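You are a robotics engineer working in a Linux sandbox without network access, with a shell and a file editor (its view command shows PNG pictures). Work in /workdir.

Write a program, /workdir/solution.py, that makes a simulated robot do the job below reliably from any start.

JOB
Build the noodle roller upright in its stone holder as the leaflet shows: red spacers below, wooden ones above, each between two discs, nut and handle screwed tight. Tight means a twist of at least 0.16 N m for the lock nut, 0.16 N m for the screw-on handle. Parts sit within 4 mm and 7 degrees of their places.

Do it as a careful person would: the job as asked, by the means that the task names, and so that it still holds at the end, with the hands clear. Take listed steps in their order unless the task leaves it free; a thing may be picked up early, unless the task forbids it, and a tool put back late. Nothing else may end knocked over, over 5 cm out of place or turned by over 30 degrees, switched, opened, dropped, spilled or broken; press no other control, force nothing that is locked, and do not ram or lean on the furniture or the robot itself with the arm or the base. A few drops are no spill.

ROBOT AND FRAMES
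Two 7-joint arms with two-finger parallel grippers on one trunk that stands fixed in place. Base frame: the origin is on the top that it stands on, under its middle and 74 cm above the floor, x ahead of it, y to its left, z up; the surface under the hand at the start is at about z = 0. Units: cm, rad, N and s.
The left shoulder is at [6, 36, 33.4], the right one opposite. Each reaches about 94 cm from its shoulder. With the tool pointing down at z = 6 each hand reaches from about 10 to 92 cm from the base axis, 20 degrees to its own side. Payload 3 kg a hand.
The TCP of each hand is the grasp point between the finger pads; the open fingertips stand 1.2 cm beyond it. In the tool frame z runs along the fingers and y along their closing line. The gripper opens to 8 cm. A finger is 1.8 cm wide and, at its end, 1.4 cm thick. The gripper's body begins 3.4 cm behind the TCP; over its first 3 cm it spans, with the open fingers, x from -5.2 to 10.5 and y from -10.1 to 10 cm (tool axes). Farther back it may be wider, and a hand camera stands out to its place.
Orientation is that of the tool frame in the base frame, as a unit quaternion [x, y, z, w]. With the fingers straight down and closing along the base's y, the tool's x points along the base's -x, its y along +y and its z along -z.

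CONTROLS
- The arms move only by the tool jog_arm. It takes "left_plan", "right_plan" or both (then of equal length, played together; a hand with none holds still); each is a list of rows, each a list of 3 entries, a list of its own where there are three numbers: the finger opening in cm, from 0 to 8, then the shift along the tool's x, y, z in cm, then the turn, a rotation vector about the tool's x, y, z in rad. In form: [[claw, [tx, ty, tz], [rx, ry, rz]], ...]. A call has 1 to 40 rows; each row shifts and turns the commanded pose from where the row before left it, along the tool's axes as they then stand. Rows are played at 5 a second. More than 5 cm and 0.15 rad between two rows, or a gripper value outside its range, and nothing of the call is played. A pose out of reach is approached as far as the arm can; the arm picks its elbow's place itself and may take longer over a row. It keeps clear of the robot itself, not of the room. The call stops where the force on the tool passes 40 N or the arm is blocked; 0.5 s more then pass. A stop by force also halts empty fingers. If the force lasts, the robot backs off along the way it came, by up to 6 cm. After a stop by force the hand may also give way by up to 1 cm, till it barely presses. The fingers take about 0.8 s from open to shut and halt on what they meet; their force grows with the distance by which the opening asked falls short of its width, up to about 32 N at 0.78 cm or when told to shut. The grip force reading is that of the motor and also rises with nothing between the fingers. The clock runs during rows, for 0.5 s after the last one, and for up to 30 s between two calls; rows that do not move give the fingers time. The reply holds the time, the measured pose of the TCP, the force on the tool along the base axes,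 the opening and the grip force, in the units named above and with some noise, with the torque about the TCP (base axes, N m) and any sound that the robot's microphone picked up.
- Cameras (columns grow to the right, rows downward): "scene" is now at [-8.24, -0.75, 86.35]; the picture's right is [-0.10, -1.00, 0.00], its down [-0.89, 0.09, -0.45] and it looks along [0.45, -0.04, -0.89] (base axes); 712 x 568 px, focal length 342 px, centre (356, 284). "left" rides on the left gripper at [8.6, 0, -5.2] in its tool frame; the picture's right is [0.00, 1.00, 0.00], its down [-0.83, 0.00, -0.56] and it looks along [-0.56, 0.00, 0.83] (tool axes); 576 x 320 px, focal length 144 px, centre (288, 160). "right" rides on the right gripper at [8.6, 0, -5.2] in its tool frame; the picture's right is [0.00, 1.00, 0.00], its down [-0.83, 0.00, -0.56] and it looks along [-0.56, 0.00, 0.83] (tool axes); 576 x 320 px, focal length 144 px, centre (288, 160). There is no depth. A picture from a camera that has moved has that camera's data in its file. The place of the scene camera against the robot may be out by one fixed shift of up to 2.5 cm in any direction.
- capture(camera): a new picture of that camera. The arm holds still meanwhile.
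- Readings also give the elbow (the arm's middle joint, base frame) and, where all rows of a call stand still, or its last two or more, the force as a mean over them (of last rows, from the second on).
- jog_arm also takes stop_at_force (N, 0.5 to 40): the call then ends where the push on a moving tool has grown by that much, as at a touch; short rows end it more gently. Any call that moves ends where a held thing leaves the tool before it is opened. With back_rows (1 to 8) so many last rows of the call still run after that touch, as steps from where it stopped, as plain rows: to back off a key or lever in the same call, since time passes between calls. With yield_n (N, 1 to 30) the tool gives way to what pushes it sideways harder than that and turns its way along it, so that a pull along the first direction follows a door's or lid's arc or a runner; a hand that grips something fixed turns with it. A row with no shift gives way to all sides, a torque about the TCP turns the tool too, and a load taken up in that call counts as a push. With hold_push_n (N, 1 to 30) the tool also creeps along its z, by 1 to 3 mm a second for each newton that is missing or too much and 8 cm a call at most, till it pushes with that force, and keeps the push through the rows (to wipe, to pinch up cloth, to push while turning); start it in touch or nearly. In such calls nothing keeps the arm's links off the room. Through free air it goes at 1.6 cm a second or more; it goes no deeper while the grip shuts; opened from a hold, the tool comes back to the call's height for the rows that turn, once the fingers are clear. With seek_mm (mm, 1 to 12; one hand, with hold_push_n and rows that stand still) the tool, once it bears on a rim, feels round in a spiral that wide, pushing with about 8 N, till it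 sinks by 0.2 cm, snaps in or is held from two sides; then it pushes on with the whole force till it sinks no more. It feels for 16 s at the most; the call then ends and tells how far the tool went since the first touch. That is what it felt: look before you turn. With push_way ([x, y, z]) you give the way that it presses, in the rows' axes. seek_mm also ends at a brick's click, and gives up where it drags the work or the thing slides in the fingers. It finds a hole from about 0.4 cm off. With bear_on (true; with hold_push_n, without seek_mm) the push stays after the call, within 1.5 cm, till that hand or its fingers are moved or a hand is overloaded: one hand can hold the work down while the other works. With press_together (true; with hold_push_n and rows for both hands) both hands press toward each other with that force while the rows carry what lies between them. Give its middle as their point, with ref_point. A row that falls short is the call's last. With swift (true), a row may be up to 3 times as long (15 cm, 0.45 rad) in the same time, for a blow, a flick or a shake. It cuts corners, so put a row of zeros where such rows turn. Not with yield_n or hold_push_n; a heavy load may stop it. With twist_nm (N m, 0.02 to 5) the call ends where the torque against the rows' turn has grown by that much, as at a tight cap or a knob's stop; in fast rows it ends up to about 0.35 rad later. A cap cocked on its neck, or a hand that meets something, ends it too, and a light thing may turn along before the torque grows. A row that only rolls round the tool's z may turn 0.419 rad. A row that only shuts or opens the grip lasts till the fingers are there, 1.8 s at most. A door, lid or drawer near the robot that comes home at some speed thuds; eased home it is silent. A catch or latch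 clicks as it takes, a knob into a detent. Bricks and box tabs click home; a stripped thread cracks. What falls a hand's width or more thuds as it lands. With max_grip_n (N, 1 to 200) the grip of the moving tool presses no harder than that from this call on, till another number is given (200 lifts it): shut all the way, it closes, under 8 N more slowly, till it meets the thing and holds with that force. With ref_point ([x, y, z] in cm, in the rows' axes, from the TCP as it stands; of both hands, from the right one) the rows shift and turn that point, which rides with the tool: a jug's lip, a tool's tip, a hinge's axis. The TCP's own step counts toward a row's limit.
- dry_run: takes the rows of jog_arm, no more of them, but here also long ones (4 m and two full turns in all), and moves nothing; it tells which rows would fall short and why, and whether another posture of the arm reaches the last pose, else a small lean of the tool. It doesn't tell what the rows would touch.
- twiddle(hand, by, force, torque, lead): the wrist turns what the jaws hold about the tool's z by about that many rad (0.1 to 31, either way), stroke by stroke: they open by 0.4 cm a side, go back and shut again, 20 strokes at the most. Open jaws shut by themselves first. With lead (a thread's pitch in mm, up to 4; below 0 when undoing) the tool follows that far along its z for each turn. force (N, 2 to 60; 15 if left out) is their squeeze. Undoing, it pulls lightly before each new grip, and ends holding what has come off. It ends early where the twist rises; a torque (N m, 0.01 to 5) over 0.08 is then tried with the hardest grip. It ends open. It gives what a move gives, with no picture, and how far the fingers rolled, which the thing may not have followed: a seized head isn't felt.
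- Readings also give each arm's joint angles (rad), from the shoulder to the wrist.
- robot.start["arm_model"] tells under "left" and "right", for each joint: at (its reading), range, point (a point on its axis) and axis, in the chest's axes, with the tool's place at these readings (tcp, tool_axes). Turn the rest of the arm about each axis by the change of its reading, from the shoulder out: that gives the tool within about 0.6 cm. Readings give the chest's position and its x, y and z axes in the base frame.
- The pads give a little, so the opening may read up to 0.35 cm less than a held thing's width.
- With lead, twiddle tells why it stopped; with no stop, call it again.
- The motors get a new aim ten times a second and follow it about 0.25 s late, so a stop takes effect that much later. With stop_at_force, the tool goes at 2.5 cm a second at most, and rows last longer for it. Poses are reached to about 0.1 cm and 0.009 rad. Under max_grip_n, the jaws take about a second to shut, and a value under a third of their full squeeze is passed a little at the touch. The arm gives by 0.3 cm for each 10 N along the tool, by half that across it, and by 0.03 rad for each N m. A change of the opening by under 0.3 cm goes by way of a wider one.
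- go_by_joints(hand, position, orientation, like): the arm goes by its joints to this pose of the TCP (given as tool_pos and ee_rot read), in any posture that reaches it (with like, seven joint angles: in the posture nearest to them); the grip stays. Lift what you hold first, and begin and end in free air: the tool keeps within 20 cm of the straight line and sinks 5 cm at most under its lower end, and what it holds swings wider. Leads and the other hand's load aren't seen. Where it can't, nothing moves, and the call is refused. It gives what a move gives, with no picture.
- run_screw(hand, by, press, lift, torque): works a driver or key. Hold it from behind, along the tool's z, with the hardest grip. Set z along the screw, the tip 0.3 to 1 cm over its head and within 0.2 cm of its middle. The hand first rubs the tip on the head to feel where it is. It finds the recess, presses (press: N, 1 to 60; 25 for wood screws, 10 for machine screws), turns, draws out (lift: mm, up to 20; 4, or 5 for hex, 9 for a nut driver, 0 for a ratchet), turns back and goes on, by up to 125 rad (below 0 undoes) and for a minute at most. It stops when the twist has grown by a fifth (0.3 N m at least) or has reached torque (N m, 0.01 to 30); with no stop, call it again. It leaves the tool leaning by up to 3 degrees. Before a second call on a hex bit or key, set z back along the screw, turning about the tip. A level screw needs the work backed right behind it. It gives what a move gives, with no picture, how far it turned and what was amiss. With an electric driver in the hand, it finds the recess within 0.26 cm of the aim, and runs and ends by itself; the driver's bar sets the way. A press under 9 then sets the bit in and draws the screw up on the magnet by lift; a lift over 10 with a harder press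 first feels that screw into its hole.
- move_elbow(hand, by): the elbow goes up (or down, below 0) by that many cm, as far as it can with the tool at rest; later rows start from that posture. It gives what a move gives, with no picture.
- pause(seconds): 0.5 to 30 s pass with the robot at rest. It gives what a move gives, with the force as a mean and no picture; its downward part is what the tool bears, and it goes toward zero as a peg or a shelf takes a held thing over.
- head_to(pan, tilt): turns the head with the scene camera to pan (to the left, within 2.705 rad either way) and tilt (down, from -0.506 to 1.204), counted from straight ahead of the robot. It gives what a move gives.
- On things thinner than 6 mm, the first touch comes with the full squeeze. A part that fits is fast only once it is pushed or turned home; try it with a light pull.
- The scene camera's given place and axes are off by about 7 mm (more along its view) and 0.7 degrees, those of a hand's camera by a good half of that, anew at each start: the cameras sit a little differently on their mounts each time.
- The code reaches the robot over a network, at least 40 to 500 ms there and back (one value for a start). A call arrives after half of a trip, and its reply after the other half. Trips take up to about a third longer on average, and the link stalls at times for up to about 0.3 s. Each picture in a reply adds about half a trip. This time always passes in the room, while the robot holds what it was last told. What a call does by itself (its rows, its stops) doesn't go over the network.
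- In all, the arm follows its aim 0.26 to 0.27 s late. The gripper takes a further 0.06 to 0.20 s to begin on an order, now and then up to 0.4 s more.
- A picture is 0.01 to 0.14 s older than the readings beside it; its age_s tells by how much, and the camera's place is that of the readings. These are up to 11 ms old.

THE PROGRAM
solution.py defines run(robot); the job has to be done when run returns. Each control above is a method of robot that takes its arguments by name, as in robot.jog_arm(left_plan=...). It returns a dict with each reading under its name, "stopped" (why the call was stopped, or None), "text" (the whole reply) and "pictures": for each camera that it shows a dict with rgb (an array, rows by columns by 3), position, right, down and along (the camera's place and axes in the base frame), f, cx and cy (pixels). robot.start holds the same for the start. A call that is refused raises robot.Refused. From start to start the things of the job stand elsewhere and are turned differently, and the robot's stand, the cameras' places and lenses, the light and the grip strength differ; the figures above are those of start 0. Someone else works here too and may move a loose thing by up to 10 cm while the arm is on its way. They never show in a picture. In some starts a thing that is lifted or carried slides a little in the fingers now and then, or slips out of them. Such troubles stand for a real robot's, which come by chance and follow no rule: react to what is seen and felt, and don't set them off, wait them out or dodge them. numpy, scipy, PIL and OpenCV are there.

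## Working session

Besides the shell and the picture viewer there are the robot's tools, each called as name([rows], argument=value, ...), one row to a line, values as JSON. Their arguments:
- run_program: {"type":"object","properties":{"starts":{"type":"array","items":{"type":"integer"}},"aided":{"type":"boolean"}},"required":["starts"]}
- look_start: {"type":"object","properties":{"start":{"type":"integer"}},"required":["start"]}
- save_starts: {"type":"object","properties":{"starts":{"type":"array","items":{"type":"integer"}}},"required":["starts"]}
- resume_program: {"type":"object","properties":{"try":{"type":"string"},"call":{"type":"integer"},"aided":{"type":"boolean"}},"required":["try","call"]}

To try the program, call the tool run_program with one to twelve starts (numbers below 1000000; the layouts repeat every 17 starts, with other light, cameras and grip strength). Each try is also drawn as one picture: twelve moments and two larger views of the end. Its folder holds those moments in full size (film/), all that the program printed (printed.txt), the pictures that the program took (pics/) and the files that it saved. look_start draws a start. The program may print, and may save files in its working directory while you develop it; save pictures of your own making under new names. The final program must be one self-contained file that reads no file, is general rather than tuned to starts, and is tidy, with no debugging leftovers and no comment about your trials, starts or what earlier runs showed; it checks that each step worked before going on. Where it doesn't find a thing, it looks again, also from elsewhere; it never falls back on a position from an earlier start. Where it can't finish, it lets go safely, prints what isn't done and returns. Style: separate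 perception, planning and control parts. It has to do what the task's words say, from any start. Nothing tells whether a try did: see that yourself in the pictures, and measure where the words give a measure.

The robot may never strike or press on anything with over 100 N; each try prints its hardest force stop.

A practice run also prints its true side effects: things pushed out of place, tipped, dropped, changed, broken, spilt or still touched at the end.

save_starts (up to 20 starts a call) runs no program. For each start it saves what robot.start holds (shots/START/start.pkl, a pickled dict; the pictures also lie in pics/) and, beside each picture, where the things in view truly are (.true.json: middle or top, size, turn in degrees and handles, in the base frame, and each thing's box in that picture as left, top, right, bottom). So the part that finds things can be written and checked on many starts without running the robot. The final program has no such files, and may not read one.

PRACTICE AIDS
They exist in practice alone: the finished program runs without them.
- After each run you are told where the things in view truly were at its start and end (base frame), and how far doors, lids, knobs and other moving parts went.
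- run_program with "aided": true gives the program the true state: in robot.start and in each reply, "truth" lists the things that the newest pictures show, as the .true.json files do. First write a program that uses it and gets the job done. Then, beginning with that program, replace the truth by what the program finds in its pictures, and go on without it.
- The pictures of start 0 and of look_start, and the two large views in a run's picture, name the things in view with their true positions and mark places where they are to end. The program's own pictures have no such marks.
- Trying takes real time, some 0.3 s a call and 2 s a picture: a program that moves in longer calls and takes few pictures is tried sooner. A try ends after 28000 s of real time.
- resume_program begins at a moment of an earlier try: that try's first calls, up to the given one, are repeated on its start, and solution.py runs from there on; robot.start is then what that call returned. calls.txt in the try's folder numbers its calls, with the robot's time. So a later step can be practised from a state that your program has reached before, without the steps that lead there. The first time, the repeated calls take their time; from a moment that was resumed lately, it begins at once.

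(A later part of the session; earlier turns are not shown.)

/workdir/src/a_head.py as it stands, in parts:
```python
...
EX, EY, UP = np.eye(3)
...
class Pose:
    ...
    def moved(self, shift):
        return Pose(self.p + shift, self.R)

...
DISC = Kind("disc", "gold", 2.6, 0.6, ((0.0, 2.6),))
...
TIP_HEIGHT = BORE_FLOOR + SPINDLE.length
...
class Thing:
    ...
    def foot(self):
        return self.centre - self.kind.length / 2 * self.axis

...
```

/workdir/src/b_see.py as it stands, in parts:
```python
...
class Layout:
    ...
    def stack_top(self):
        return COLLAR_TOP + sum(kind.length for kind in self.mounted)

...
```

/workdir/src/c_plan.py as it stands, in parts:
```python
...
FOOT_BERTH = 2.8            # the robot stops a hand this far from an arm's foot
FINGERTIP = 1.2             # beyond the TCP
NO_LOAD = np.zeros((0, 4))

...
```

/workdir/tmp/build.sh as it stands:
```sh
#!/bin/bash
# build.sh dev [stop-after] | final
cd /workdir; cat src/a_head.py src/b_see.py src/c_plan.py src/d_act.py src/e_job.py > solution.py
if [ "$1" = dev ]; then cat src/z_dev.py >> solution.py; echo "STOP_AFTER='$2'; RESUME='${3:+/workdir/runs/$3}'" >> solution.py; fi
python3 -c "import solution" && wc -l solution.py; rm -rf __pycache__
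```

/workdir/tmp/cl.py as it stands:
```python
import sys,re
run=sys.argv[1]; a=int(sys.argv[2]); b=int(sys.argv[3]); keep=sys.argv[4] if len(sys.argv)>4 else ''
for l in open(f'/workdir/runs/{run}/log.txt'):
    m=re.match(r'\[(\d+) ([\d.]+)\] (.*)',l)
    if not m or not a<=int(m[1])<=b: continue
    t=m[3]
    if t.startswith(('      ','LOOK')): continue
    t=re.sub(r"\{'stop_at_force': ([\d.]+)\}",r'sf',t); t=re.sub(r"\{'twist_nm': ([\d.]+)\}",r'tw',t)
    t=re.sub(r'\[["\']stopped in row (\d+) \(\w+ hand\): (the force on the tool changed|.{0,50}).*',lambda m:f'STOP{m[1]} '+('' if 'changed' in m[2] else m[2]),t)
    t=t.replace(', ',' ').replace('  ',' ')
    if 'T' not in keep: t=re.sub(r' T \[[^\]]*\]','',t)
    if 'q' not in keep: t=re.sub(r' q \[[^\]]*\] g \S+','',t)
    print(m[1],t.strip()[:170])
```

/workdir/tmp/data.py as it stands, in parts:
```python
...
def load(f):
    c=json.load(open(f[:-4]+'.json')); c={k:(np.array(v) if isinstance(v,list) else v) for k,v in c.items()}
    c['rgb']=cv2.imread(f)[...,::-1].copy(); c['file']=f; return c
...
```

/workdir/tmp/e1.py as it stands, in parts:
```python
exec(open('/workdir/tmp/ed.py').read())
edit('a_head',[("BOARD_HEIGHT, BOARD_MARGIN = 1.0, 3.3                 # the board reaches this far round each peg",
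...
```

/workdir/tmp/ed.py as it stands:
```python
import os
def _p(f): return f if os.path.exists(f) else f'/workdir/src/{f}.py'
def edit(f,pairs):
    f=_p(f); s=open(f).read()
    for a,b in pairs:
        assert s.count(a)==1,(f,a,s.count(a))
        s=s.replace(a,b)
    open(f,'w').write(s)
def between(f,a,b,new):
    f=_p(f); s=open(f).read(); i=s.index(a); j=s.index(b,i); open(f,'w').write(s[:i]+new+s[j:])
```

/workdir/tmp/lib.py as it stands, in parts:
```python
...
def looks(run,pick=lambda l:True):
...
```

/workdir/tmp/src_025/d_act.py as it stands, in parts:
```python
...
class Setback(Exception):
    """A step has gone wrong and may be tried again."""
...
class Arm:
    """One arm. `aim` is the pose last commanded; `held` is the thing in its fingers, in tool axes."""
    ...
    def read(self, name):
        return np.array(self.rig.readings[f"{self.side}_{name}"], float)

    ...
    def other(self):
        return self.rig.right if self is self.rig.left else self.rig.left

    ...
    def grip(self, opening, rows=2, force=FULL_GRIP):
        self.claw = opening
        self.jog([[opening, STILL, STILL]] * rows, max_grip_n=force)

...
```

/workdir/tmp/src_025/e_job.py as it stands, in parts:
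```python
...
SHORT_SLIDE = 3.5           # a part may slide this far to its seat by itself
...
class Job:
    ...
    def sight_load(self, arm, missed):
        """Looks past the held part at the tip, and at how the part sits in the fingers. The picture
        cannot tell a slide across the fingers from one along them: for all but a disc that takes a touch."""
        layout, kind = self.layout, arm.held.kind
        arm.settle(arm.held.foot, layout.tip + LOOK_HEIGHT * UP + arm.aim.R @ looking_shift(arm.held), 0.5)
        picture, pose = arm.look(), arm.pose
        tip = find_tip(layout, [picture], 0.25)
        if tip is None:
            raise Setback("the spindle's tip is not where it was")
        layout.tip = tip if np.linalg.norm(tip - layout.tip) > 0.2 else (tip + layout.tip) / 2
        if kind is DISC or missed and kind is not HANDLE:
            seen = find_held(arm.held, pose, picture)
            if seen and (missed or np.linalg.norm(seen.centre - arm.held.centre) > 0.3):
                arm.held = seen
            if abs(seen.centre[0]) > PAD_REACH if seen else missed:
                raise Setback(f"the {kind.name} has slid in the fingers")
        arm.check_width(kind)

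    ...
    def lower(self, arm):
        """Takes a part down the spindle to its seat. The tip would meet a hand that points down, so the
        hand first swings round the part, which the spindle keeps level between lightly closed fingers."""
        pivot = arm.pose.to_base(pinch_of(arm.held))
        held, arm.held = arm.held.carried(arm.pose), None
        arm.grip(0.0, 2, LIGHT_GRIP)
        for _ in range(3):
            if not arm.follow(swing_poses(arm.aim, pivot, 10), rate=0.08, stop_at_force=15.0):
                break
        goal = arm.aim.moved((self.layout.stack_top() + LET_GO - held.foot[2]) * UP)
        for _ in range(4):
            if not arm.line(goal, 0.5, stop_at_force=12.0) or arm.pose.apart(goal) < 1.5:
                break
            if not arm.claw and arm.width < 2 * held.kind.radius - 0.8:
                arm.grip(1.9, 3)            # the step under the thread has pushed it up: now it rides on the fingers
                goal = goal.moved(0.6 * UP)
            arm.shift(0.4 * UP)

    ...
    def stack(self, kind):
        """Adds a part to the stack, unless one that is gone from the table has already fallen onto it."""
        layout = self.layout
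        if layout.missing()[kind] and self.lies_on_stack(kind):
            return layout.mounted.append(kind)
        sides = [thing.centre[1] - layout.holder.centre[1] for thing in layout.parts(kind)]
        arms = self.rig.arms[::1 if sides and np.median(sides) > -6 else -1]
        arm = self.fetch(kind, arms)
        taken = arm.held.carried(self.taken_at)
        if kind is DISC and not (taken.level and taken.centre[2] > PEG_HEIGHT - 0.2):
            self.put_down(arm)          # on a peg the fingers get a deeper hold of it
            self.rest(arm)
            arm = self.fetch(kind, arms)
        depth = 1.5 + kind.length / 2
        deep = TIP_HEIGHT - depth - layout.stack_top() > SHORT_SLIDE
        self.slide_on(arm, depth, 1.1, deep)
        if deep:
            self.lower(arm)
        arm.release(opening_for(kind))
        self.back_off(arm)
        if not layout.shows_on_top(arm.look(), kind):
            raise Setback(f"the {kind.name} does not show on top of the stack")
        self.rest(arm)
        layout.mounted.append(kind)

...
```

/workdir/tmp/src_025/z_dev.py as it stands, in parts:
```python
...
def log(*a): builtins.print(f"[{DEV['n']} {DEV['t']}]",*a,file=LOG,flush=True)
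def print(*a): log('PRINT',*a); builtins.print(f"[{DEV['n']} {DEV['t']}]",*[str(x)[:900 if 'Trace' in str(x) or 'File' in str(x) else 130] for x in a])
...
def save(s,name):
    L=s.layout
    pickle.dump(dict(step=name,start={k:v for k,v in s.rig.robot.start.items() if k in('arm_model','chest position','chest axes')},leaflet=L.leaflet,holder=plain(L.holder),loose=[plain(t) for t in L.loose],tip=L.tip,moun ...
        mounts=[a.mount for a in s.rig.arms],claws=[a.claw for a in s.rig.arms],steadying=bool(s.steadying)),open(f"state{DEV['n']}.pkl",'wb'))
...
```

View /workdir/tmp/a.png

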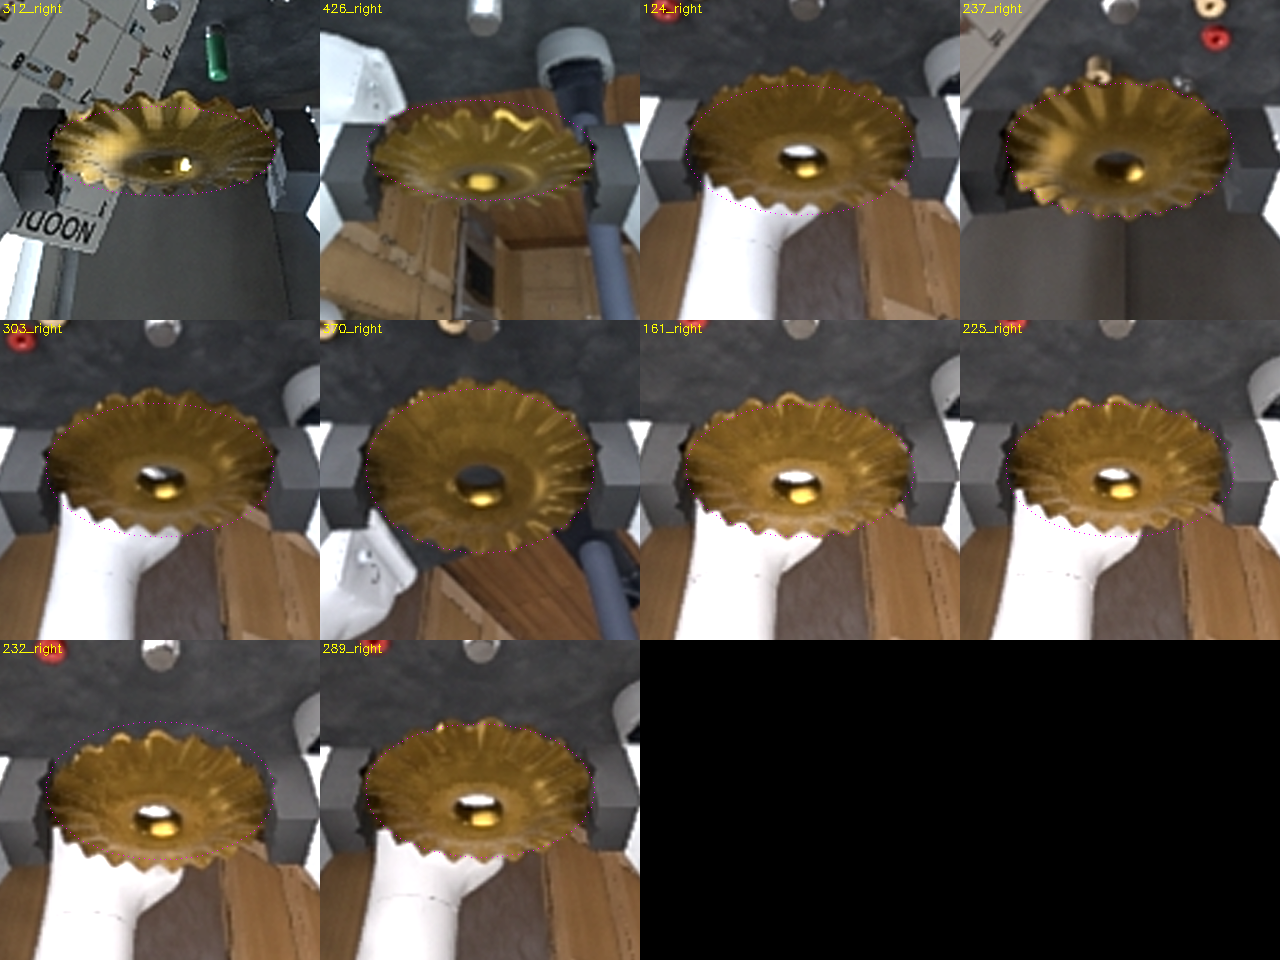

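```bash
cd /workdir; python3 - <<'E'
import re,glob,numpy as np
for R in ('023','024','027'):
    A=[]
    for f in sorted(glob.glob(f'runs/{R}_start*/log.txt')):
        first=True; row=[]
        for l in open(f):
            if 'NEAR' in l: first=True
            m=re.search(r'HELD disc \[(.*?)\] (\[.*?\])? ?-> \[(.*?)\]',l)
            if m and first:
                first=False; c=np.array(m[1].split(),float); d=np.array(m[3].split(),float); ax=float(m[2][1:].split()[0]) if m[2] else 0
                A.append((c[2],ax,d[0])); row.append(d[0])
        print(f[5:17],np.round(row,2))
    A=np.array(A); print(R,len(A),'mean',A.mean(0).round(2),'sd',A.std(0).round(2),np.percentile(A[:,2],[5,25,50,75,95]))
E
grep -c "Setback.*disc has slipped" runs/02[347]_start*/printed.txt | grep -v ":0"
```

```text
023_start0/l [ 0.18  0.13  0.07  0.14 -0.18  0.1  -0.06]
023_start11/ [ 0.14  0.21  0.05  0.1   0.14 -0.13 -0.21]
023_start12/ [ 0.06  0.03  0.02  0.09 -0.19 -0.04 -0.12]
023_start13/ [ 0.02  0.08 -0.01 -0.09]
023_start15/ [ 0.11 -0.08  0.12  0.01  0.07 -0.07  0.05  0.01]
023_start16/ [ 0.05  0.11  0.12  0.11  0.08  0.08 -0.  ]
023_start2/l [ 0.79  0.02 -0.17  0.06 -0.02 -0.12]
023_start3/l [-0.04  0.14  0.01 -0.03  0.31  0.06  0.09]
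023_start4/l [ 0.11 -0.08  0.06  0.14  0.02  0.01  0.04]
023_start5/l [ 0.08 -0.12  0.11 -0.07  0.19  0.05 -0.01]
023_start7/l [0.16 0.22 0.18 0.26 0.15 0.11 0.19]
023_start9/l [0.07 0.16 0.07]
023 77 mean [ 0.54 -0.02  0.06] sd [0.14 0.15 0.13] [-0.138 -0.01   0.06   0.12   0.212]
024_start1/l [ 0.05  0.01 -0.07  0.03  0.22  0.12  0.24]
024_start10/ [0.29 0.11 0.31 0.29 0.02 0.2  0.12]
024_start13/ [ 0.07 -0.04  0.04  0.03  0.14 -0.05  0.09]
024_start14/ [ 0.07 -0.01  0.07  0.12  0.19  0.14  0.26]
024_start2/l [-0.13  0.24 -0.16 -0.13  0.17  0.02  0.25]
024_start21/ [ 0.18  0.16 -0.01 -0.12  0.06 -0.01  0.1 ]
024_start22/ [-0.06 -0.08 -0.08 -0.03  0.23  0.3  -0.03]
024_start3/l [0.43 0.1  0.33 0.04 0.25 0.11 0.28 0.13]
024_start6/l [ 0.   -0.03  0.03 -0.11  0.06  0.11 -0.09]
024_start7/l [ 0.22  0.15  0.27 -0.03  0.11  0.09  0.18]
024_start8/l [ 0.02  0.2   0.08 -0.16  0.09 -0.02  0.19]
024_start9/l [ 0.07 -0.02 -0.08  0.21  0.1   0.26 -0.3 ]
024 85 mean [ 0.52 -0.02  0.08] sd [0.07 0.12 0.13] [-0.128 -0.01   0.09   0.19   0.29 ]
027_start100 [ 0.1  -0.02  0.08  0.23  0.22 -0.1  -0.06]
027_start101 [ 0.24  0.18  0.13  0.2   0.56  0.6  -0.01]
027_start102 [0.38 0.07 0.33 0.13 0.33 0.31 0.12]
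027_start103 [ 0.09  0.09  0.05  0.43 -0.05  0.27  0.28]
027_start104 [ 0.08  0.02  0.14 -0.14  0.14  0.08 -0.05]
027_start105 [0.32 0.07 0.33 0.22 0.29 0.21 0.01]
027_start106 [ 0.16  0.23  0.    0.02 -0.    0.15  0.06]
027_start107 [0.08 0.32 0.24 0.08 0.3  0.36 0.38]
027_start108 [ 0.15 -0.01  0.05  0.12  0.09  0.16  0.18]
027_start109 [ 0.05  0.18  0.14  0.23  0.21 -0.01 -0.13]
027_start110 [ 0.18  0.    0.05  0.11  0.09 -0.13  0.2 ]
027_start111 [0.23 0.35 0.06 0.08 0.3  0.23 0.09]
027 84 mean [ 0.21 -0.04  0.15] sd [0.07 0.11 0.15] [-0.0585  0.0575  0.135   0.23    0.377 ]
runs/024_start10/printed.txt:1
runs/024_start13/printed.txt:1
runs/024_start2/printed.txt:2
runs/024_start3/printed.txt:2
runs/024_start6/printed.txt:1
runs/024_start7/printed.txt:2
runs/024_start9/printed.txt:3
runs/027_start102/printed.txt:1
```

```bash
cd /workdir; for s in 110 108; do grep STEP runs/027_start$s/log.txt | head -8; done; sed -n '1,3p;140,160p' runs/027_start110/calls.txt | cut -c1-130; cat runs/026_start2/printed.txt | head; grep REAL runs/02[56]_start2/log.txt | cut -c1-200
```

```text
[0 0] STEP finding the parts
[34 70.1] STEP standing the spindle in the holder
[71 170.5] STEP part 1 of the stack (disc)
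[100 234.4] STEP part 2 of the stack (red spacer)
[128 297.4] STEP part 3 of the stack (disc)
[165 374.8] STEP part 4 of the stack (red spacer)
[193 439.3] STEP part 5 of the stack (disc)
[229 513.5] STEP part 6 of the stack (red spacer)
[0 0] STEP finding the parts
[32 65.5] STEP standing the spindle in the holder
[72 162.8] STEP part 1 of the stack (disc)
[97 219.8] STEP part 2 of the stack (red spacer)
[125 278.4] STEP part 3 of the stack (disc)
[157 344.9] STEP part 4 of the stack (red spacer)
[184 402.9] STEP part 5 of the stack (disc)
[219 470.8] STEP part 6 of the stack (red spacer)
1 1.4 s jog_arm
2 2.7 s jog_arm
3 4.2 s jog_arm
140 325.1 s go_by_joints
141 326.6 s go_by_joints
142 327.2 s dry_run
143 327.6 s capture
144 329.1 s jog_arm
145 332.1 s jog_arm
146 333.4 s jog_arm
147 336.6 s jog_arm
148 337.9 s jog_arm
149 343.0 s jog_arm
150 345.2 s jog_arm
151 351.6 s jog_arm
152 352.9 s jog_arm
153 354.6 s jog_arm
154 355.9 s jog_arm
155 357.4 s jog_arm
156 358.7 s jog_arm
157 360.4 s jog_arm
158 361.7 s jog_arm
159 363.6 s jog_arm
160 367.9 s jog_arm
[36.36, -18.01, 26.13] [-0.2, 0.8, 0.0] 4.96 None [([36.5, -18.5, 14.2], 0), ([36.5, -18.4, 25.9], 18)]
[36.39, -18.0, 25.91] [0.1, 0.4, -0.4] 4.91 None [([36.5, -18.5, 14.2], 0), ([36.5, -18.4, 25.8], 20)]
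[36.46, -18.02, 26.09] [0.7, 0.8, 5.6] 4.15 stopped in row 3 (right hand): the held  [([36.7, -18.4, 14.2], 1), ([37.0, -18.3, 25.7], 25)]
[36.5, -17.98, 26.13] [1.3, 1.0, 7.1] 3.93 None [([36.7, -18.4, 14.2], 1), ([37.0, -18.2, 25.7], 26)]
[36.36, -17.96, 26.14] [0.8, -0.2, 4.4] 3.93 None [([36.7, -18.4, 14.2], 1), ([36.8, -18.2, 25.6], 26)]
[36.54, -18.0, 26.04] [1.0, 0.0, 2.1] 3.84 stopped in row 3 (right hand): the force [([36.7, -18.3, 14.2], 2), ([37.0, -18.2, 25.5], 27)]
[36.59, -18.11, 25.91] [2.3, 0.4, 0.4] 3.68 stopped in row 3 (right hand): the force [([36.7, -18.4, 14.5], 1), ([36.9, -18.3, 25.6], 31)]
[36.54, -18.12, 25.58] [2.3, 0.2, 0.1] 3.66 stopped in row 3 (right hand): the force [([36.6, -18.4, 14.3], 1), ([36.8, -18.3, 25.4], 30)]
[36.55, -18.07, 25.55] [3.2, -0.7, -0.3] 3.68 stopped in row 3 (right hand): the force [([36.6, -18.4, 14.4], 1), ([36.7, -18.3, 25.4], 31)]grep: runs/02[56]_start2/log.txt: No such file or directory
```

```bash
cd /workdir; python3 - <<'E'
exec(open('/workdir/tmp/ed.py').read())
edit('e_job',[('''        depth = 1.5 + kind.length / 2
        deep = TIP_HEIGHT - depth - layout.stack_top() > SHORT_SLIDE
''','''        depth, way = 1.5 + kind.length / 2, TIP_HEIGHT - layout.stack_top()
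        if kind is DISC:                # past the step under the thread, on which a tilted disc would catch
            depth = min(PALM - 0.3 + arm.held.foot[2], way - 0.3)
        deep = way - depth > SHORT_SLIDE
'''),
("np.linalg.norm(seen.centre - arm.held.centre) > 0.3","np.linalg.norm(seen.centre - arm.held.centre) > 0.5"),
('''            if not arm.claw and arm.width < 2 * held.kind.radius - 0.8:
                arm.grip(1.9, 3)            # the step under the thread has pushed it up: now it rides on the fingers
                goal = goal.moved(0.6 * UP)
''','''            if arm.width < 2 * held.kind.radius - 0.6:      # it has left the pads and finds its seat by itself
                break
''')])
edit('c_plan',[("FINGERTIP = 1.2             # beyond the TCP\n","FINGERTIP, PALM = 1.2, 3.4  # beyond the TCP and behind it\n")])
E
cat > tmp/faults.py <<'E'
FAULTS={}
_lower=Job.lower
def show(arm,tag):
    t=arm.rig.robot.capture(camera=arm.other.side).get('truth',[])+arm.rig.robot.capture(camera=arm.side).get('truth',[])
    log('SHOW',tag,{(x['name'][:6],tuple(x['centre']),x['tilt']) for x in t if x['centre'][2]>12 and x['centre'][0]<45})
_swing=swing_poses
_line=Arm.line
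def line(arm,goal,step=3.0,**k):
    if k.get('stop_at_force')==12.0 and arm.width>3.5: show(arm,'swung')
    return _line(arm,goal,step,**k)
Arm.line=line
def lower(s,arm):
    d=arm.held.kind is DISC
    if d: show(arm,'before')
    _lower(s,arm)
    if d: show(arm,'after')
Job.lower=lower
E
grep -n " 297.4 s" runs/027_start110/calls.txt; ls runs/027_start110/state12*; tmp/build.sh dev "part 5" 027_start110/state128.pkl
```

```text
128:128 297.4 s go_by_joints
runs/027_start110/state128.pkl
2179 solution.py
```

resume_program(try="027_start110", call=128, aided=true)

```text
start 110: the program ran to its end; ended at 480 s after 93 calls; force stops 0; side effects: none; picture: runs/028_start110/film.png
truly, at the start (base frame, cm): roller spindle middle [26.3, 22.4, 1.0], turned 167.0 degrees; fluted disc middle [28.4, -24.6, 2.2], turned -79.0 degrees; short spacer middle [39.7, 2.7, 0.6], turned -77.0 degrees; fluted disc middle [29.9, -32.7, 2.2], turned -79.0 degrees; short spacer middle [33.1, 10.5, 0.6], turned 43.0 degrees; fluted disc middle [31.4, -40.8, 2.2], turned -79.0 degrees; short spacer middle [47.2, 1.0, 0.6], turned -77.0 degrees; fluted disc middle [33.0, -48.8, 2.2], turned -79.0 degrees; long spacer middle [27.3, -1.3, 1.3], turned -111.0 degrees; fluted disc middle [37.0, -27.2, 2.2], turned -79.0 degrees; long spacer middle [45.8, 7.0, 1.3], turned -119.0 degrees; fluted disc middle [38.6, -35.3, 2.2], turned -79.0 degrees; long spacer middle [46.2, 13.9, 1.3], turned 160.0 degrees; fluted disc middle [40.1, -43.3, 2.2], turned -79.0 degrees; lock nut middle [21.4, 24.4, 0.6], turned -91.0 degrees; screw-on handle middle [41.8, 28.6, 4.0], turned -85.0 degrees
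truly, at the end (base frame, cm): roller spindle middle [36.5, -8.5, 14.2], turned -120.0 degrees; fluted disc middle [28.4, -24.6, 2.2], turned -79.0 degrees; fluted disc middle [29.9, -32.7, 2.2], turned -79.0 degrees; short spacer middle [36.6, -8.5, 12.1], turned 105.0 degrees; fluted disc middle [36.5, -8.5, 11.2], turned 172.0 degrees; short spacer middle [47.2, 1.0, 0.6], turned -77.0 degrees; fluted disc middle [33.0, -48.8, 2.2], turned -79.0 degrees; long spacer middle [27.3, -1.3, 1.3], turned -111.0 degrees; fluted disc middle [37.0, -27.2, 2.2], turned -79.0 degrees; long spacer middle [45.8, 7.0, 1.3], turned -119.0 degrees; fluted disc middle [36.5, -8.5, 13.0], turned -41.0 degrees; long spacer middle [46.2, 13.9, 1.3], turned 160.0 degrees; fluted disc middle [36.5, -8.4, 9.3], turned -43.0 degrees; lock nut middle [21.4, 24.4, 0.6], turned -91.0 degrees; screw-on handle middle [41.8, 28.6, 4.0], turned -85.0 degrees; peg board middle [34.6, -36.0, 1.2], turned -79.0 degrees
```

```bash
cd /workdir; grep -B4 -A7 "SHOW before" runs/028_start110/log.txt | sed -E 's/ q \[[^]]*\]//; s/stop_at_force/sf/' | cut -c1-210
```

```text
[144 326.1] HELD disc [0.02 0.   0.14] [ 0.  0. -1.] -> [0.05 0.01 0.  ] true[35.4, -7.5, 30.9] tilt 0 err[-0.01 -0.    0.01]
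[145 328.5]   r jog 2  [36.38, -8.43, 30.87] F [1.0, -0.2, -1.5] T [0.01, 0.0, 0.04] w 4.98 g 37.1 
[146 331.4]   r jog 10 {'sf': 4.0} [36.38, -8.49, 28.75] F [-0.1, -0.2, -0.5] T [-0.04, -0.01, -0.02] w 4.98 g 37.2 
[147 335.3]   r jog 15 {'sf': 4.0} [36.43, -8.54, 24.33] F [1.0, 0.0, -0.4] T [0.02, 0.01, -0.03] w 4.98 g 37.1 
[149 335.3] SHOW before {('roller', (36.5, -8.5, 14.2), 0), ('fluted', (36.5, -8.5, 24.2), 0)}
[150 338.0]   r jog 2  [36.43, -8.54, 24.32] F [0.4, -0.4, -0.4] T [0.0, 0.0, 0.0] w 5.06 g 9.3 
[151 343.2]   r jog 21 {'sf': 15.0} [36.45, -8.43, 23.99] F [0.5, -0.2, -0.1] T [0.05, -0.04, -0.02] w 4.92 g 5.4 
[153 343.2] SHOW swung {('fluted', (36.6, -8.6, 23.9), 18), ('roller', (36.6, -8.5, 14.2), 0)}
[154 346.0]   r jog 26 {'sf': 12.0} [36.45, -8.5, 22.97] F [0.3, 0.8, -3.4] T [0.08, -0.07, 0.03] w 4.11 g 3.1 ['stopped in row 4 (right hand): the held thing left the tool; the commanded pose is now the measur
[156 346.0] SHOW after {('roller', (36.3, -8.8, 14.5), 2), ('roller', (36.3, -8.9, 14.7), 2), ('fluted', (36.2, -9.1, 23.7), 20), ('fluted', (36.1, -9.2, 23.9), 18)}
[157 349.0]   r jog 3  [36.42, -8.48, 22.98] F [-0.1, -0.1, -0.8] T [0.0, 0.03, -0.03] w 6.78 g 0.1 ['heard: thud']
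[158 353.3]   r jog 17 {'sf': 15.0} [32.57, -4.58, 22.95] F [-0.8, 0.0, 0.0] T [0.0, 0.03, 0.01] w 6.78 g 0.0 
--
[203 445.3] HELD disc [-0.02 -0.    0.16] [ 0.  0. -1.] -> [ 0.08  0.02 -0.  ] true[35.4, -7.5, 30.9] tilt 0 err[0.01 0.1  0.03]
[204 447.7]   r jog 2  [36.48, -8.67, 30.93] F [-0.8, -0.5, -0.2] T [0.01, -0.04, 0.01] w 4.94 g 37.1 
[205 450.6]   r jog 10 {'sf': 4.0} [36.49, -8.56, 28.78] F [-0.5, 0.1, -0.9] T [0.02, 0.0, 0.0] w 4.94 g 37.3 
[206 454.6]   r jog 15 {'sf': 4.0} [36.52, -8.51, 24.25] F [-0.7, 0.1, -0.6] T [0.0, 0.01, 0.01] w 4.94 g 37.0 
[208 454.6] SHOW before {('fluted', (36.5, -8.5, 24.1), 0), ('fluted', (36.5, -8.6, 24.1), 0), ('short ', (36.6, -8.5, 12.1), 0), ('roller', (36.6, -8.6, 14.2), 0)}
[209 457.3]   r jog 2  [36.52, -8.51, 24.23] F [-0.2, 0.6, 0.4] T [-0.01, 0.02, -0.01] w 4.98 g 9.4 
[210 462.4]   r jog 21 {'sf': 15.0} [36.39, -8.44, 24.22] F [-0.5, 0.9, 0.2] T [0.05, 0.0, 0.0] w 4.94 g 7.3 
[212 462.4] SHOW swung {('fluted', (36.6, -8.7, 24.2), 18), ('short ', (36.6, -8.6, 12.1), 0), ('roller', (36.6, -8.6, 14.2), 0)}
[213 465.3]   r jog 22 {'sf': 12.0} [36.42, -8.46, 23.09] F [0.5, 0.3, -3.7] T [0.02, -0.04, 0.02] w 4.28 g 3.0 ['stopped in row 4 (right hand): the held thing left the tool; the commanded pose is now the measu
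[215 465.3] SHOW after {('short ', (36.4, -8.7, 12.4), 1), ('roller', (36.4, -8.8, 14.6), 1), ('short ', (36.4, -8.7, 12.5), 1), ('roller', (36.4, -8.8, 14.5), 1), ('fluted', (36.3, -9.0, 23.7), 21)}
[216 468.4]   r jog 3  [36.44, -8.46, 23.2] F [-0.2, -0.3, 0.6] T [-0.04, -0.01, -0.02] w 6.79 g 0.0 
[217 472.8]   r jog 17 {'sf': 15.0} [32.61, -4.52, 23.1] F [0.1, -0.3, -0.2] T [0.03, -0.02, -0.03] w 6.79 g 0.0 
```

```bash
cd /workdir/tmp; cat > ph.py <<'E'
import re,glob,pickle,numpy as np
A=[]
for d in sorted(glob.glob('/workdir/runs/02[0-4]_start*')):
    try: K=pickle.load(open(d+'/looks.pkl','rb'))
    except Exception: continue
    L=[l.rstrip() for l in open(d+'/log.txt') if re.match(r'\[\d',l)]; looks={l['n']:l for l in K}; R=[]
    for k,l in enumerate(L):
        m=re.match(r'\[(\d+) .*NEAR disc \[(.*?)\]',l)
        if not m or int(m[1]) not in looks: continue
        lk=looks[int(m[1])]; c=np.array(m[2].split(),float); T=[x for x in lk['truth'] if x['name']=='fluted disc']
        if not T or c[2]<2: continue
        x=min(T,key=lambda x:np.linalg.norm(c-x['centre']))
        g=[p for p in L[k:k+9] if 'jog 2 ' in p and float(re.search(r' g (\S+)',p)[1])>15]
        if not g: continue
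        y=lk['pose'][1][:,1]; w=float(re.search(r' w (\S+)',g[0])[1]); f=float(re.search(r' g (\S+)',g[0])[1])
        ev=None
        for j in range(k+1,min(k+70,len(L)-1)):
            if 'NEAR' in L[j]: break
            if "jog 21 {'stop_at_force': 15.0" in L[j]: ev=float(re.search(r' w (\S+)',L[j+1])[1])<4.5; break
        A.append((np.degrees(np.arctan2(y[1],y[0]))-x['yaw'],w,f,-1 if ev is None else ev))
A=np.array(A); A=A[(A[:,1]>4.7)&(A[:,1]<5.3)]; print(len(A))
for N in range(6,50,2):
    X=np.c_[np.ones(len(A)),A[:,2],np.cos(np.radians(A[:,0]*N)),np.sin(np.radians(A[:,0]*N))]; b=np.linalg.lstsq(X,A[:,1],rcond=None)[0]
    print(N,round((A[:,1]-X@b).std(),3),end='; ')
np.save('ph.npy',A)
E
python3 ph.py
```

```text
263
6 0.051; 8 0.051; 10 0.05; 12 0.028; 14 0.051; 16 0.051; 18 0.051; 20 0.05; 22 0.051; 24 0.051; 26 0.051; 28 0.052; 30 0.051; 32 0.051; 34 0.051; 36 0.049; 38 0.052; 40 0.051; 42 0.051; 44 0.051; 46 0.051; 48 0.051; 
```

```bash
cd /workdir/tmp; python3 - <<'E'
import numpy as np
A=np.load('ph.npy'); ph=A[:,0]%30; b=np.polyfit(A[:,2],A[:,1],1); print(b,np.percentile(A[:,2],[0,50,100]))
for a in range(0,30,2):
    s=(ph>=a)&(ph<a+2); w=A[s,1]-np.polyval(b,A[s,2])+5
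    print(a,s.sum(),w.mean().round(3),w.std().round(3),'ev',(A[s,3]==1).sum(),'of',(A[s,3]>=0).sum())
E
cd ..; python3 tmp/cl.py 027_start110 130 137
```

```text
[-1.43228936e-03  5.06583266e+00] [21.2 32.9 45.7]
0 23 5.054 0.027 ev 0 of 16
2 10 5.035 0.023 ev 0 of 6
4 7 5.052 0.028 ev 0 of 4
6 24 5.016 0.025 ev 0 of 18
8 31 4.997 0.02 ev 2 of 26
10 3 4.999 0.012 ev 1 of 2
12 27 4.926 0.018 ev 2 of 21
14 23 4.933 0.021 ev 0 of 18
16 8 4.94 0.015 ev 1 of 4
18 12 4.953 0.022 ev 1 of 10
20 17 4.998 0.02 ev 0 of 14
22 23 5.006 0.055 ev 1 of 18
24 22 5.029 0.021 ev 0 of 19
26 13 5.039 0.021 ev 0 of 10
28 20 5.056 0.026 ev 1 of 16
130 r jog 1 [41.99 -46.03 33.02] F [0.9 -0.6 -0.1] w 6.85
131 r go_  [31.35 -40.75 9.36] F [0.3 0.4 -1.0] w 6.85
132 DRY every row is in reach
132 TRAVEL right 0.4s of 1823 cost 0.0 q [ 0.59 0.24 -0.93 2.65 -2.62 -0.39 -1.86]
133 NEAR disc [ 31.36 -40.73  2.2 ] moved [-0.01 -0.01 0. ]
134 r jog 2 [31.34 -40.75 9.38] F [0.2 -0.1 0.0] w 6.85
135 r jog 21 sf [31.33 -40.79 2.33] F [0.0 0.5 0.1] w 6.85
136 r jog 2 [31.33 -40.78 2.34] F [0.0 0.4 -0.6] w 4.97
137 r jog 5 [31.32 -40.74 9.28] F [-0.6 0.6 -0.2] w 4.97
```

```bash
cd /workdir; grep -n "heard" runs/027_start1*/log.txt | sed -E 's/ F \[.*heard/ heard/' | cut -c1-140; n=$(grep "l jog 7 " runs/027_start103/log.txt | tail -24 | head -1 | cut -d' ' -f1 | tr -d '['); python3 tmp/cl.py 027_start103 $((n-4)) $((n+17)) Tq | sed -E 's/q \[.* (\S+)\] g/q7 \1 g/'
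```

```text
runs/027_start103/log.txt:414:[299 605.0]   r jog 3  [36.59, -3.29, 24.17] heard: thud']
runs/027_start108/log.txt:312:[214 459.9]   r jog 3  [36.59, -8.43, 22.46] heard: thud']
runs/027_start110/log.txt:243:[160 363.6]   r jog 3  [36.29, -8.36, 23.6] heard: thud']
runs/027_start110/log.txt:322:[224 501.9]   r jog 3  [36.36, -8.38, 22.45] heard: thud']
571 l jog 2 [36.16 -3.54 26.35] F [0.4 0.6 0.3] T [0.0 0.04 -0.02] w 4.0 q [ 1.83 -0.1 -0.9  2.33 -0.1  0.88 -2.4 ] g 0.0
572 l jog 8 [36.35 -3.56 26.26] F [-0.2 -1.2 -0.2] T [0.0 -0.01 0.04] w 4.0 q7 0.72 g 0.0
573 l jog 2 [36.35 -3.56 26.27] F [0.1 0.5 0.4] T [-0.05 0.01 0.0] w 2.77 q7 0.71 g 28.9
574 l jog 11 tw [36.33 -3.53 26.2] F [0.0 0.3 0.9] T [-0.05 0.04 -0.04] w 2.77 q7 -2.12 g 28.8 STOP11 the torque grew by the amount asked; 
575 l jog 7 [36.33 -3.53 26.2] F [1.1 -0.1 0.1] T [-0.03 0.04 0.2] w 2.76 q7 -2.17 g 28.9
576 l jog 7 [36.34 -3.52 26.2] F [0.9 -1.0 1.2] T [-0.02 -0.01 0.17] w 2.76 q7 -2.21 g 28.6
577 l jog 7 [36.36 -3.52 26.2] F [0.3 0.0 -0.6] T [-0.02 0.02 0.12] w 2.76 q7 -2.27 g 29.0
578 l jog 7 [36.37 -3.52 26.2] F [-0.5 0.7 0.6] T [0.0 -0.03 0.24] w 2.76 q7 -2.32 g 28.6
579 l jog 7 [36.36 -3.6 26.21] F [-0.3 0.6 -0.6] T [-0.03 -0.01 0.18] w 2.76 q7 -2.37 g 29.1
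580 l jog 7 [36.38 -3.6 26.21] F [0.4 0.6 -0.4] T [0.03 0.02 0.26] w 2.76 q7 -2.42 g 28.7
581 l jog 7 [36.32 -3.57 26.21] F [0.3 0.9 0.8] T [0.01 0.01 0.24] w 2.76 q7 -2.46 g 29.0
582 l jog 7 [36.34 -3.55 26.21] F [0.3 0.9 -0.6] T [0.0 -0.05 0.29] w 2.76 q7 -2.51 g 28.2
583 l jog 7 [36.27 -3.51 26.22] F [0.7 -0.1 -0.3] T [0.08 0.01 0.11] w 2.76 q7 -2.56 g 29.5
584 l jog 7 [36.35 -3.51 26.2] F [0.1 0.9 1.0] T [0.03 0.03 0.11] w 2.77 q7 -2.62 g 28.5
585 l jog 7 [36.27 -3.48 26.21] F [1.4 -0.2 -0.4] T [0.0 -0.04 0.19] w 2.78 q7 -2.67 g 29.0
586 l jog 7 [36.28 -3.47 26.21] F [-0.8 -0.3 0.5] T [0.05 -0.01 0.11] w 2.76 q7 -2.72 g 28.8
587 l jog 2 [36.26 -3.57 26.21] F [-1.1 -0.6 -0.7] T [0.0 -0.02 -0.02] w 3.97 q7 -2.72 g 0.1
588 l jog 2 [36.33 -3.5 29.34] F [0.5 0.5 0.5] T [-0.01 -0.01 0.0] w 3.97 q7 -2.67 g 0.1
589 l jog 2 [36.33 -3.51 29.34] F [0.7 1.0 0.1] T [0.02 -0.01 -0.02] w 1.86 q7 -2.67 g 0.0
590 l jog 2 [36.33 -3.5 29.13] F [-0.6 -1.1 -0.7] T [0.02 -0.01 0.04] w 1.86 q7 -2.67 g 0.0
591 l jog 11 sf [36.42 -3.62 27.11] F [0.2 -0.3 1.0] T [0.01 0.0 0.01] w 1.86 q [ 1.81 -0.11 -0.89 2.32 -0.11 0.9 -2.7 ] g 0.0 STOP8
592 l jog 2 [36.3 -3.59 27.57] F [0.2 0.5 -0.4] T [-0.03 -0.02 0.01] w 1.86 q7 -2.69 g 0.0
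```

```bash
cd /workdir; cat src/x_more.py | cut -c1-200 | head -70; grep -n -i "undo\|back\|twist" src/x_exp.py | cut -c1-160 | head
```

```text
def settle(h,goal,tol=.06,n=3):
    for i in range(n):
        e=goal.p-h.pose.p
        if np.linalg.norm(e)<tol: break
        h.by(e,hold=1)
    return goal.p-h.pose.p
def pick(rig,h,xy,z,opening,zc,up=5):
    poses=[];cost=[]
    for lean in (0,-.15,.15,-.3,.3):
        for y in np.arange(0,6.28,np.pi/6):
            R=pointing_down(y,lean); poses.append(Pose(np.array([*xy,zc])-R[:,2]*(z-zc)+up*UP,R)); cost.append(abs(lean)*3)
    gap=rig.room.hand_gap([p.moved(-up*UP) for p in poses],hand_balls(opening))
    k=h.travel(poses,then=-up*UP,cost=-np.minimum(gap,1.5)*2+cost); rig.cap(h.side)
    h.claw=opening; h.by([0,0,-up/2]); h.by([0,0,-up/2],hold=2); settle(h,poses[k].moved(-up*UP),.1,1); p0=h.pose; h.grip(0,2)
    loc=poses[k].moved(-up*UP).to_tool(np.array([*xy,zc])); loc=p0.to_tool(np.array([*xy,zc])); loc[1]=0
    h.by([0,0,up]); h.load=np.array([[0,0,.5,1.5]])
    return p0.R,loc
def bring(rig,h,R,loc,zc,tip):
    poses=[]
    for y in np.arange(0,6.28,np.pi/6):
        Q=turn(UP*y)@R; poses.append(Pose(np.array([tip[0],tip[1],zc])-Q@loc,Q))
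    return poses[h.travel(poses,then=-6*UP)]
def put(rig,h,R,loc,half,opening,tip):
    g=bring(rig,h,R,loc,tip[2]+half+3,tip); rig.cap(h.side)
    for off in ((0,0),(.2,0),(-.2,0),(0,.2),(0,-.2)):
        a=g.moved(np.array([*off,-2.3])); h.line(a); e=settle(h,a,.07,2)
        r=h.by([0,0,-2.2-half],step=.4,show=True,stop_at_force=4)
        if not r['stopped']: break
        h.line(a)
    h.grip(opening,3,show=False); h.load=NO_LOAD; h.by([0,0,6])
def park(rig,h):
    s=1 if h.side=='left' else -1
    h.travel([Pose(np.array([36,s*36,25.]),pointing_down(y)) for y in np.arange(0,6.28,np.pi/4)])
def show(rig,cam,names):
    r=rig.robot.capture(camera=cam)
    for t in r.get('truth',[]):
        if any(n in t['name'] for n in names): print('    ',t['name'],t['centre'],t['yaw'],t['tilt'],{k:v for k,v in t.items() if k not in('name','centre','yaw','tilt','size','foot_top_z','box')} or '
def tw(rig,h,**kw):
    t=time.time()
    r=rig.robot.twiddle(hand=h.side,**kw); print(kw,'real',round(time.time()-t)); h.rep('twiddle',r); h.aim=h.pose; h.claw=round(h.rd('grip_width'),1); print('   q',h.q,{k:v for k,v in r.items() if no
    return r
def roll(h,ang,dz=0,claw=None,rate=.4,pre=0,**kw):
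    n=int(np.ceil(abs(ang)/rate)); 
    if claw is not None: h.claw=claw
    rows=[[h.claw,[0,0,0],[0,0,0]]]*pre+[[h.claw,[0,0,dz/n],[0,0,ang/n]]]*n
    h.aim=Pose(h.aim.p+h.aim.R[:,2]*dz,h.aim.R@turn(UP*ang))
    return h.rep(f'roll {ang:.2f}',h.rig.robot.jog_arm(**{h.side+'_plan':rows},**kw),True)
def tr(r,names=('nut','spindle','handle')):
    print('     ',[(t['name'][-7:],t['centre'],t['yaw'],t['tilt']) for t in r.get('truth',[]) if any(n in t['name'] for n in names) and t['centre'][2]>5])
def sideways(az,p): 
    z=heading(az)*np.cos(p)-UP*np.sin(p); x=heading(az)*np.sin(p)+UP*np.cos(p); return np.array([x,np.cross(z,x),z]).T
def hold(rig,h,xy,zc=7.1,p=16,delta=.8):
    azs=np.radians(np.arange(65,115,10)); poses=[]
    for az in azs:
        Q=sideways(az,np.radians(p)); poses.append(Pose(np.array([*xy,zc])-Q[:,2]*delta-6*heading(az),Q))
    h.grip(5,1,show=False)
    k=h.travel(poses); rig.cap(h.side); f=heading(azs[k])
    h.by(4*f,step=1,show=True); settle(h,poses[k].moved(4*f),.07,2); h.by(2*f,step=.3,show=True,stop_at_force=4); rig.cap(h.side)
    return f
def tighten(rig,h,goal=.28):
    for i in range(14):
        n=2; h.aim=Pose(h.aim.p,h.aim.R@turn(UP*.05))
        r=rig.robot.jog_arm(**{h.side+'_plan':[[0,[0,0,0],[0,0,.025]]]*2+[[0,[0,0,0],[0,0,0]]]*5}); h.rep('tight',r)
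        if h.rd('wrist_torque')[2]>goal: break
    tr(rig.robot.capture(camera=h.side))
```

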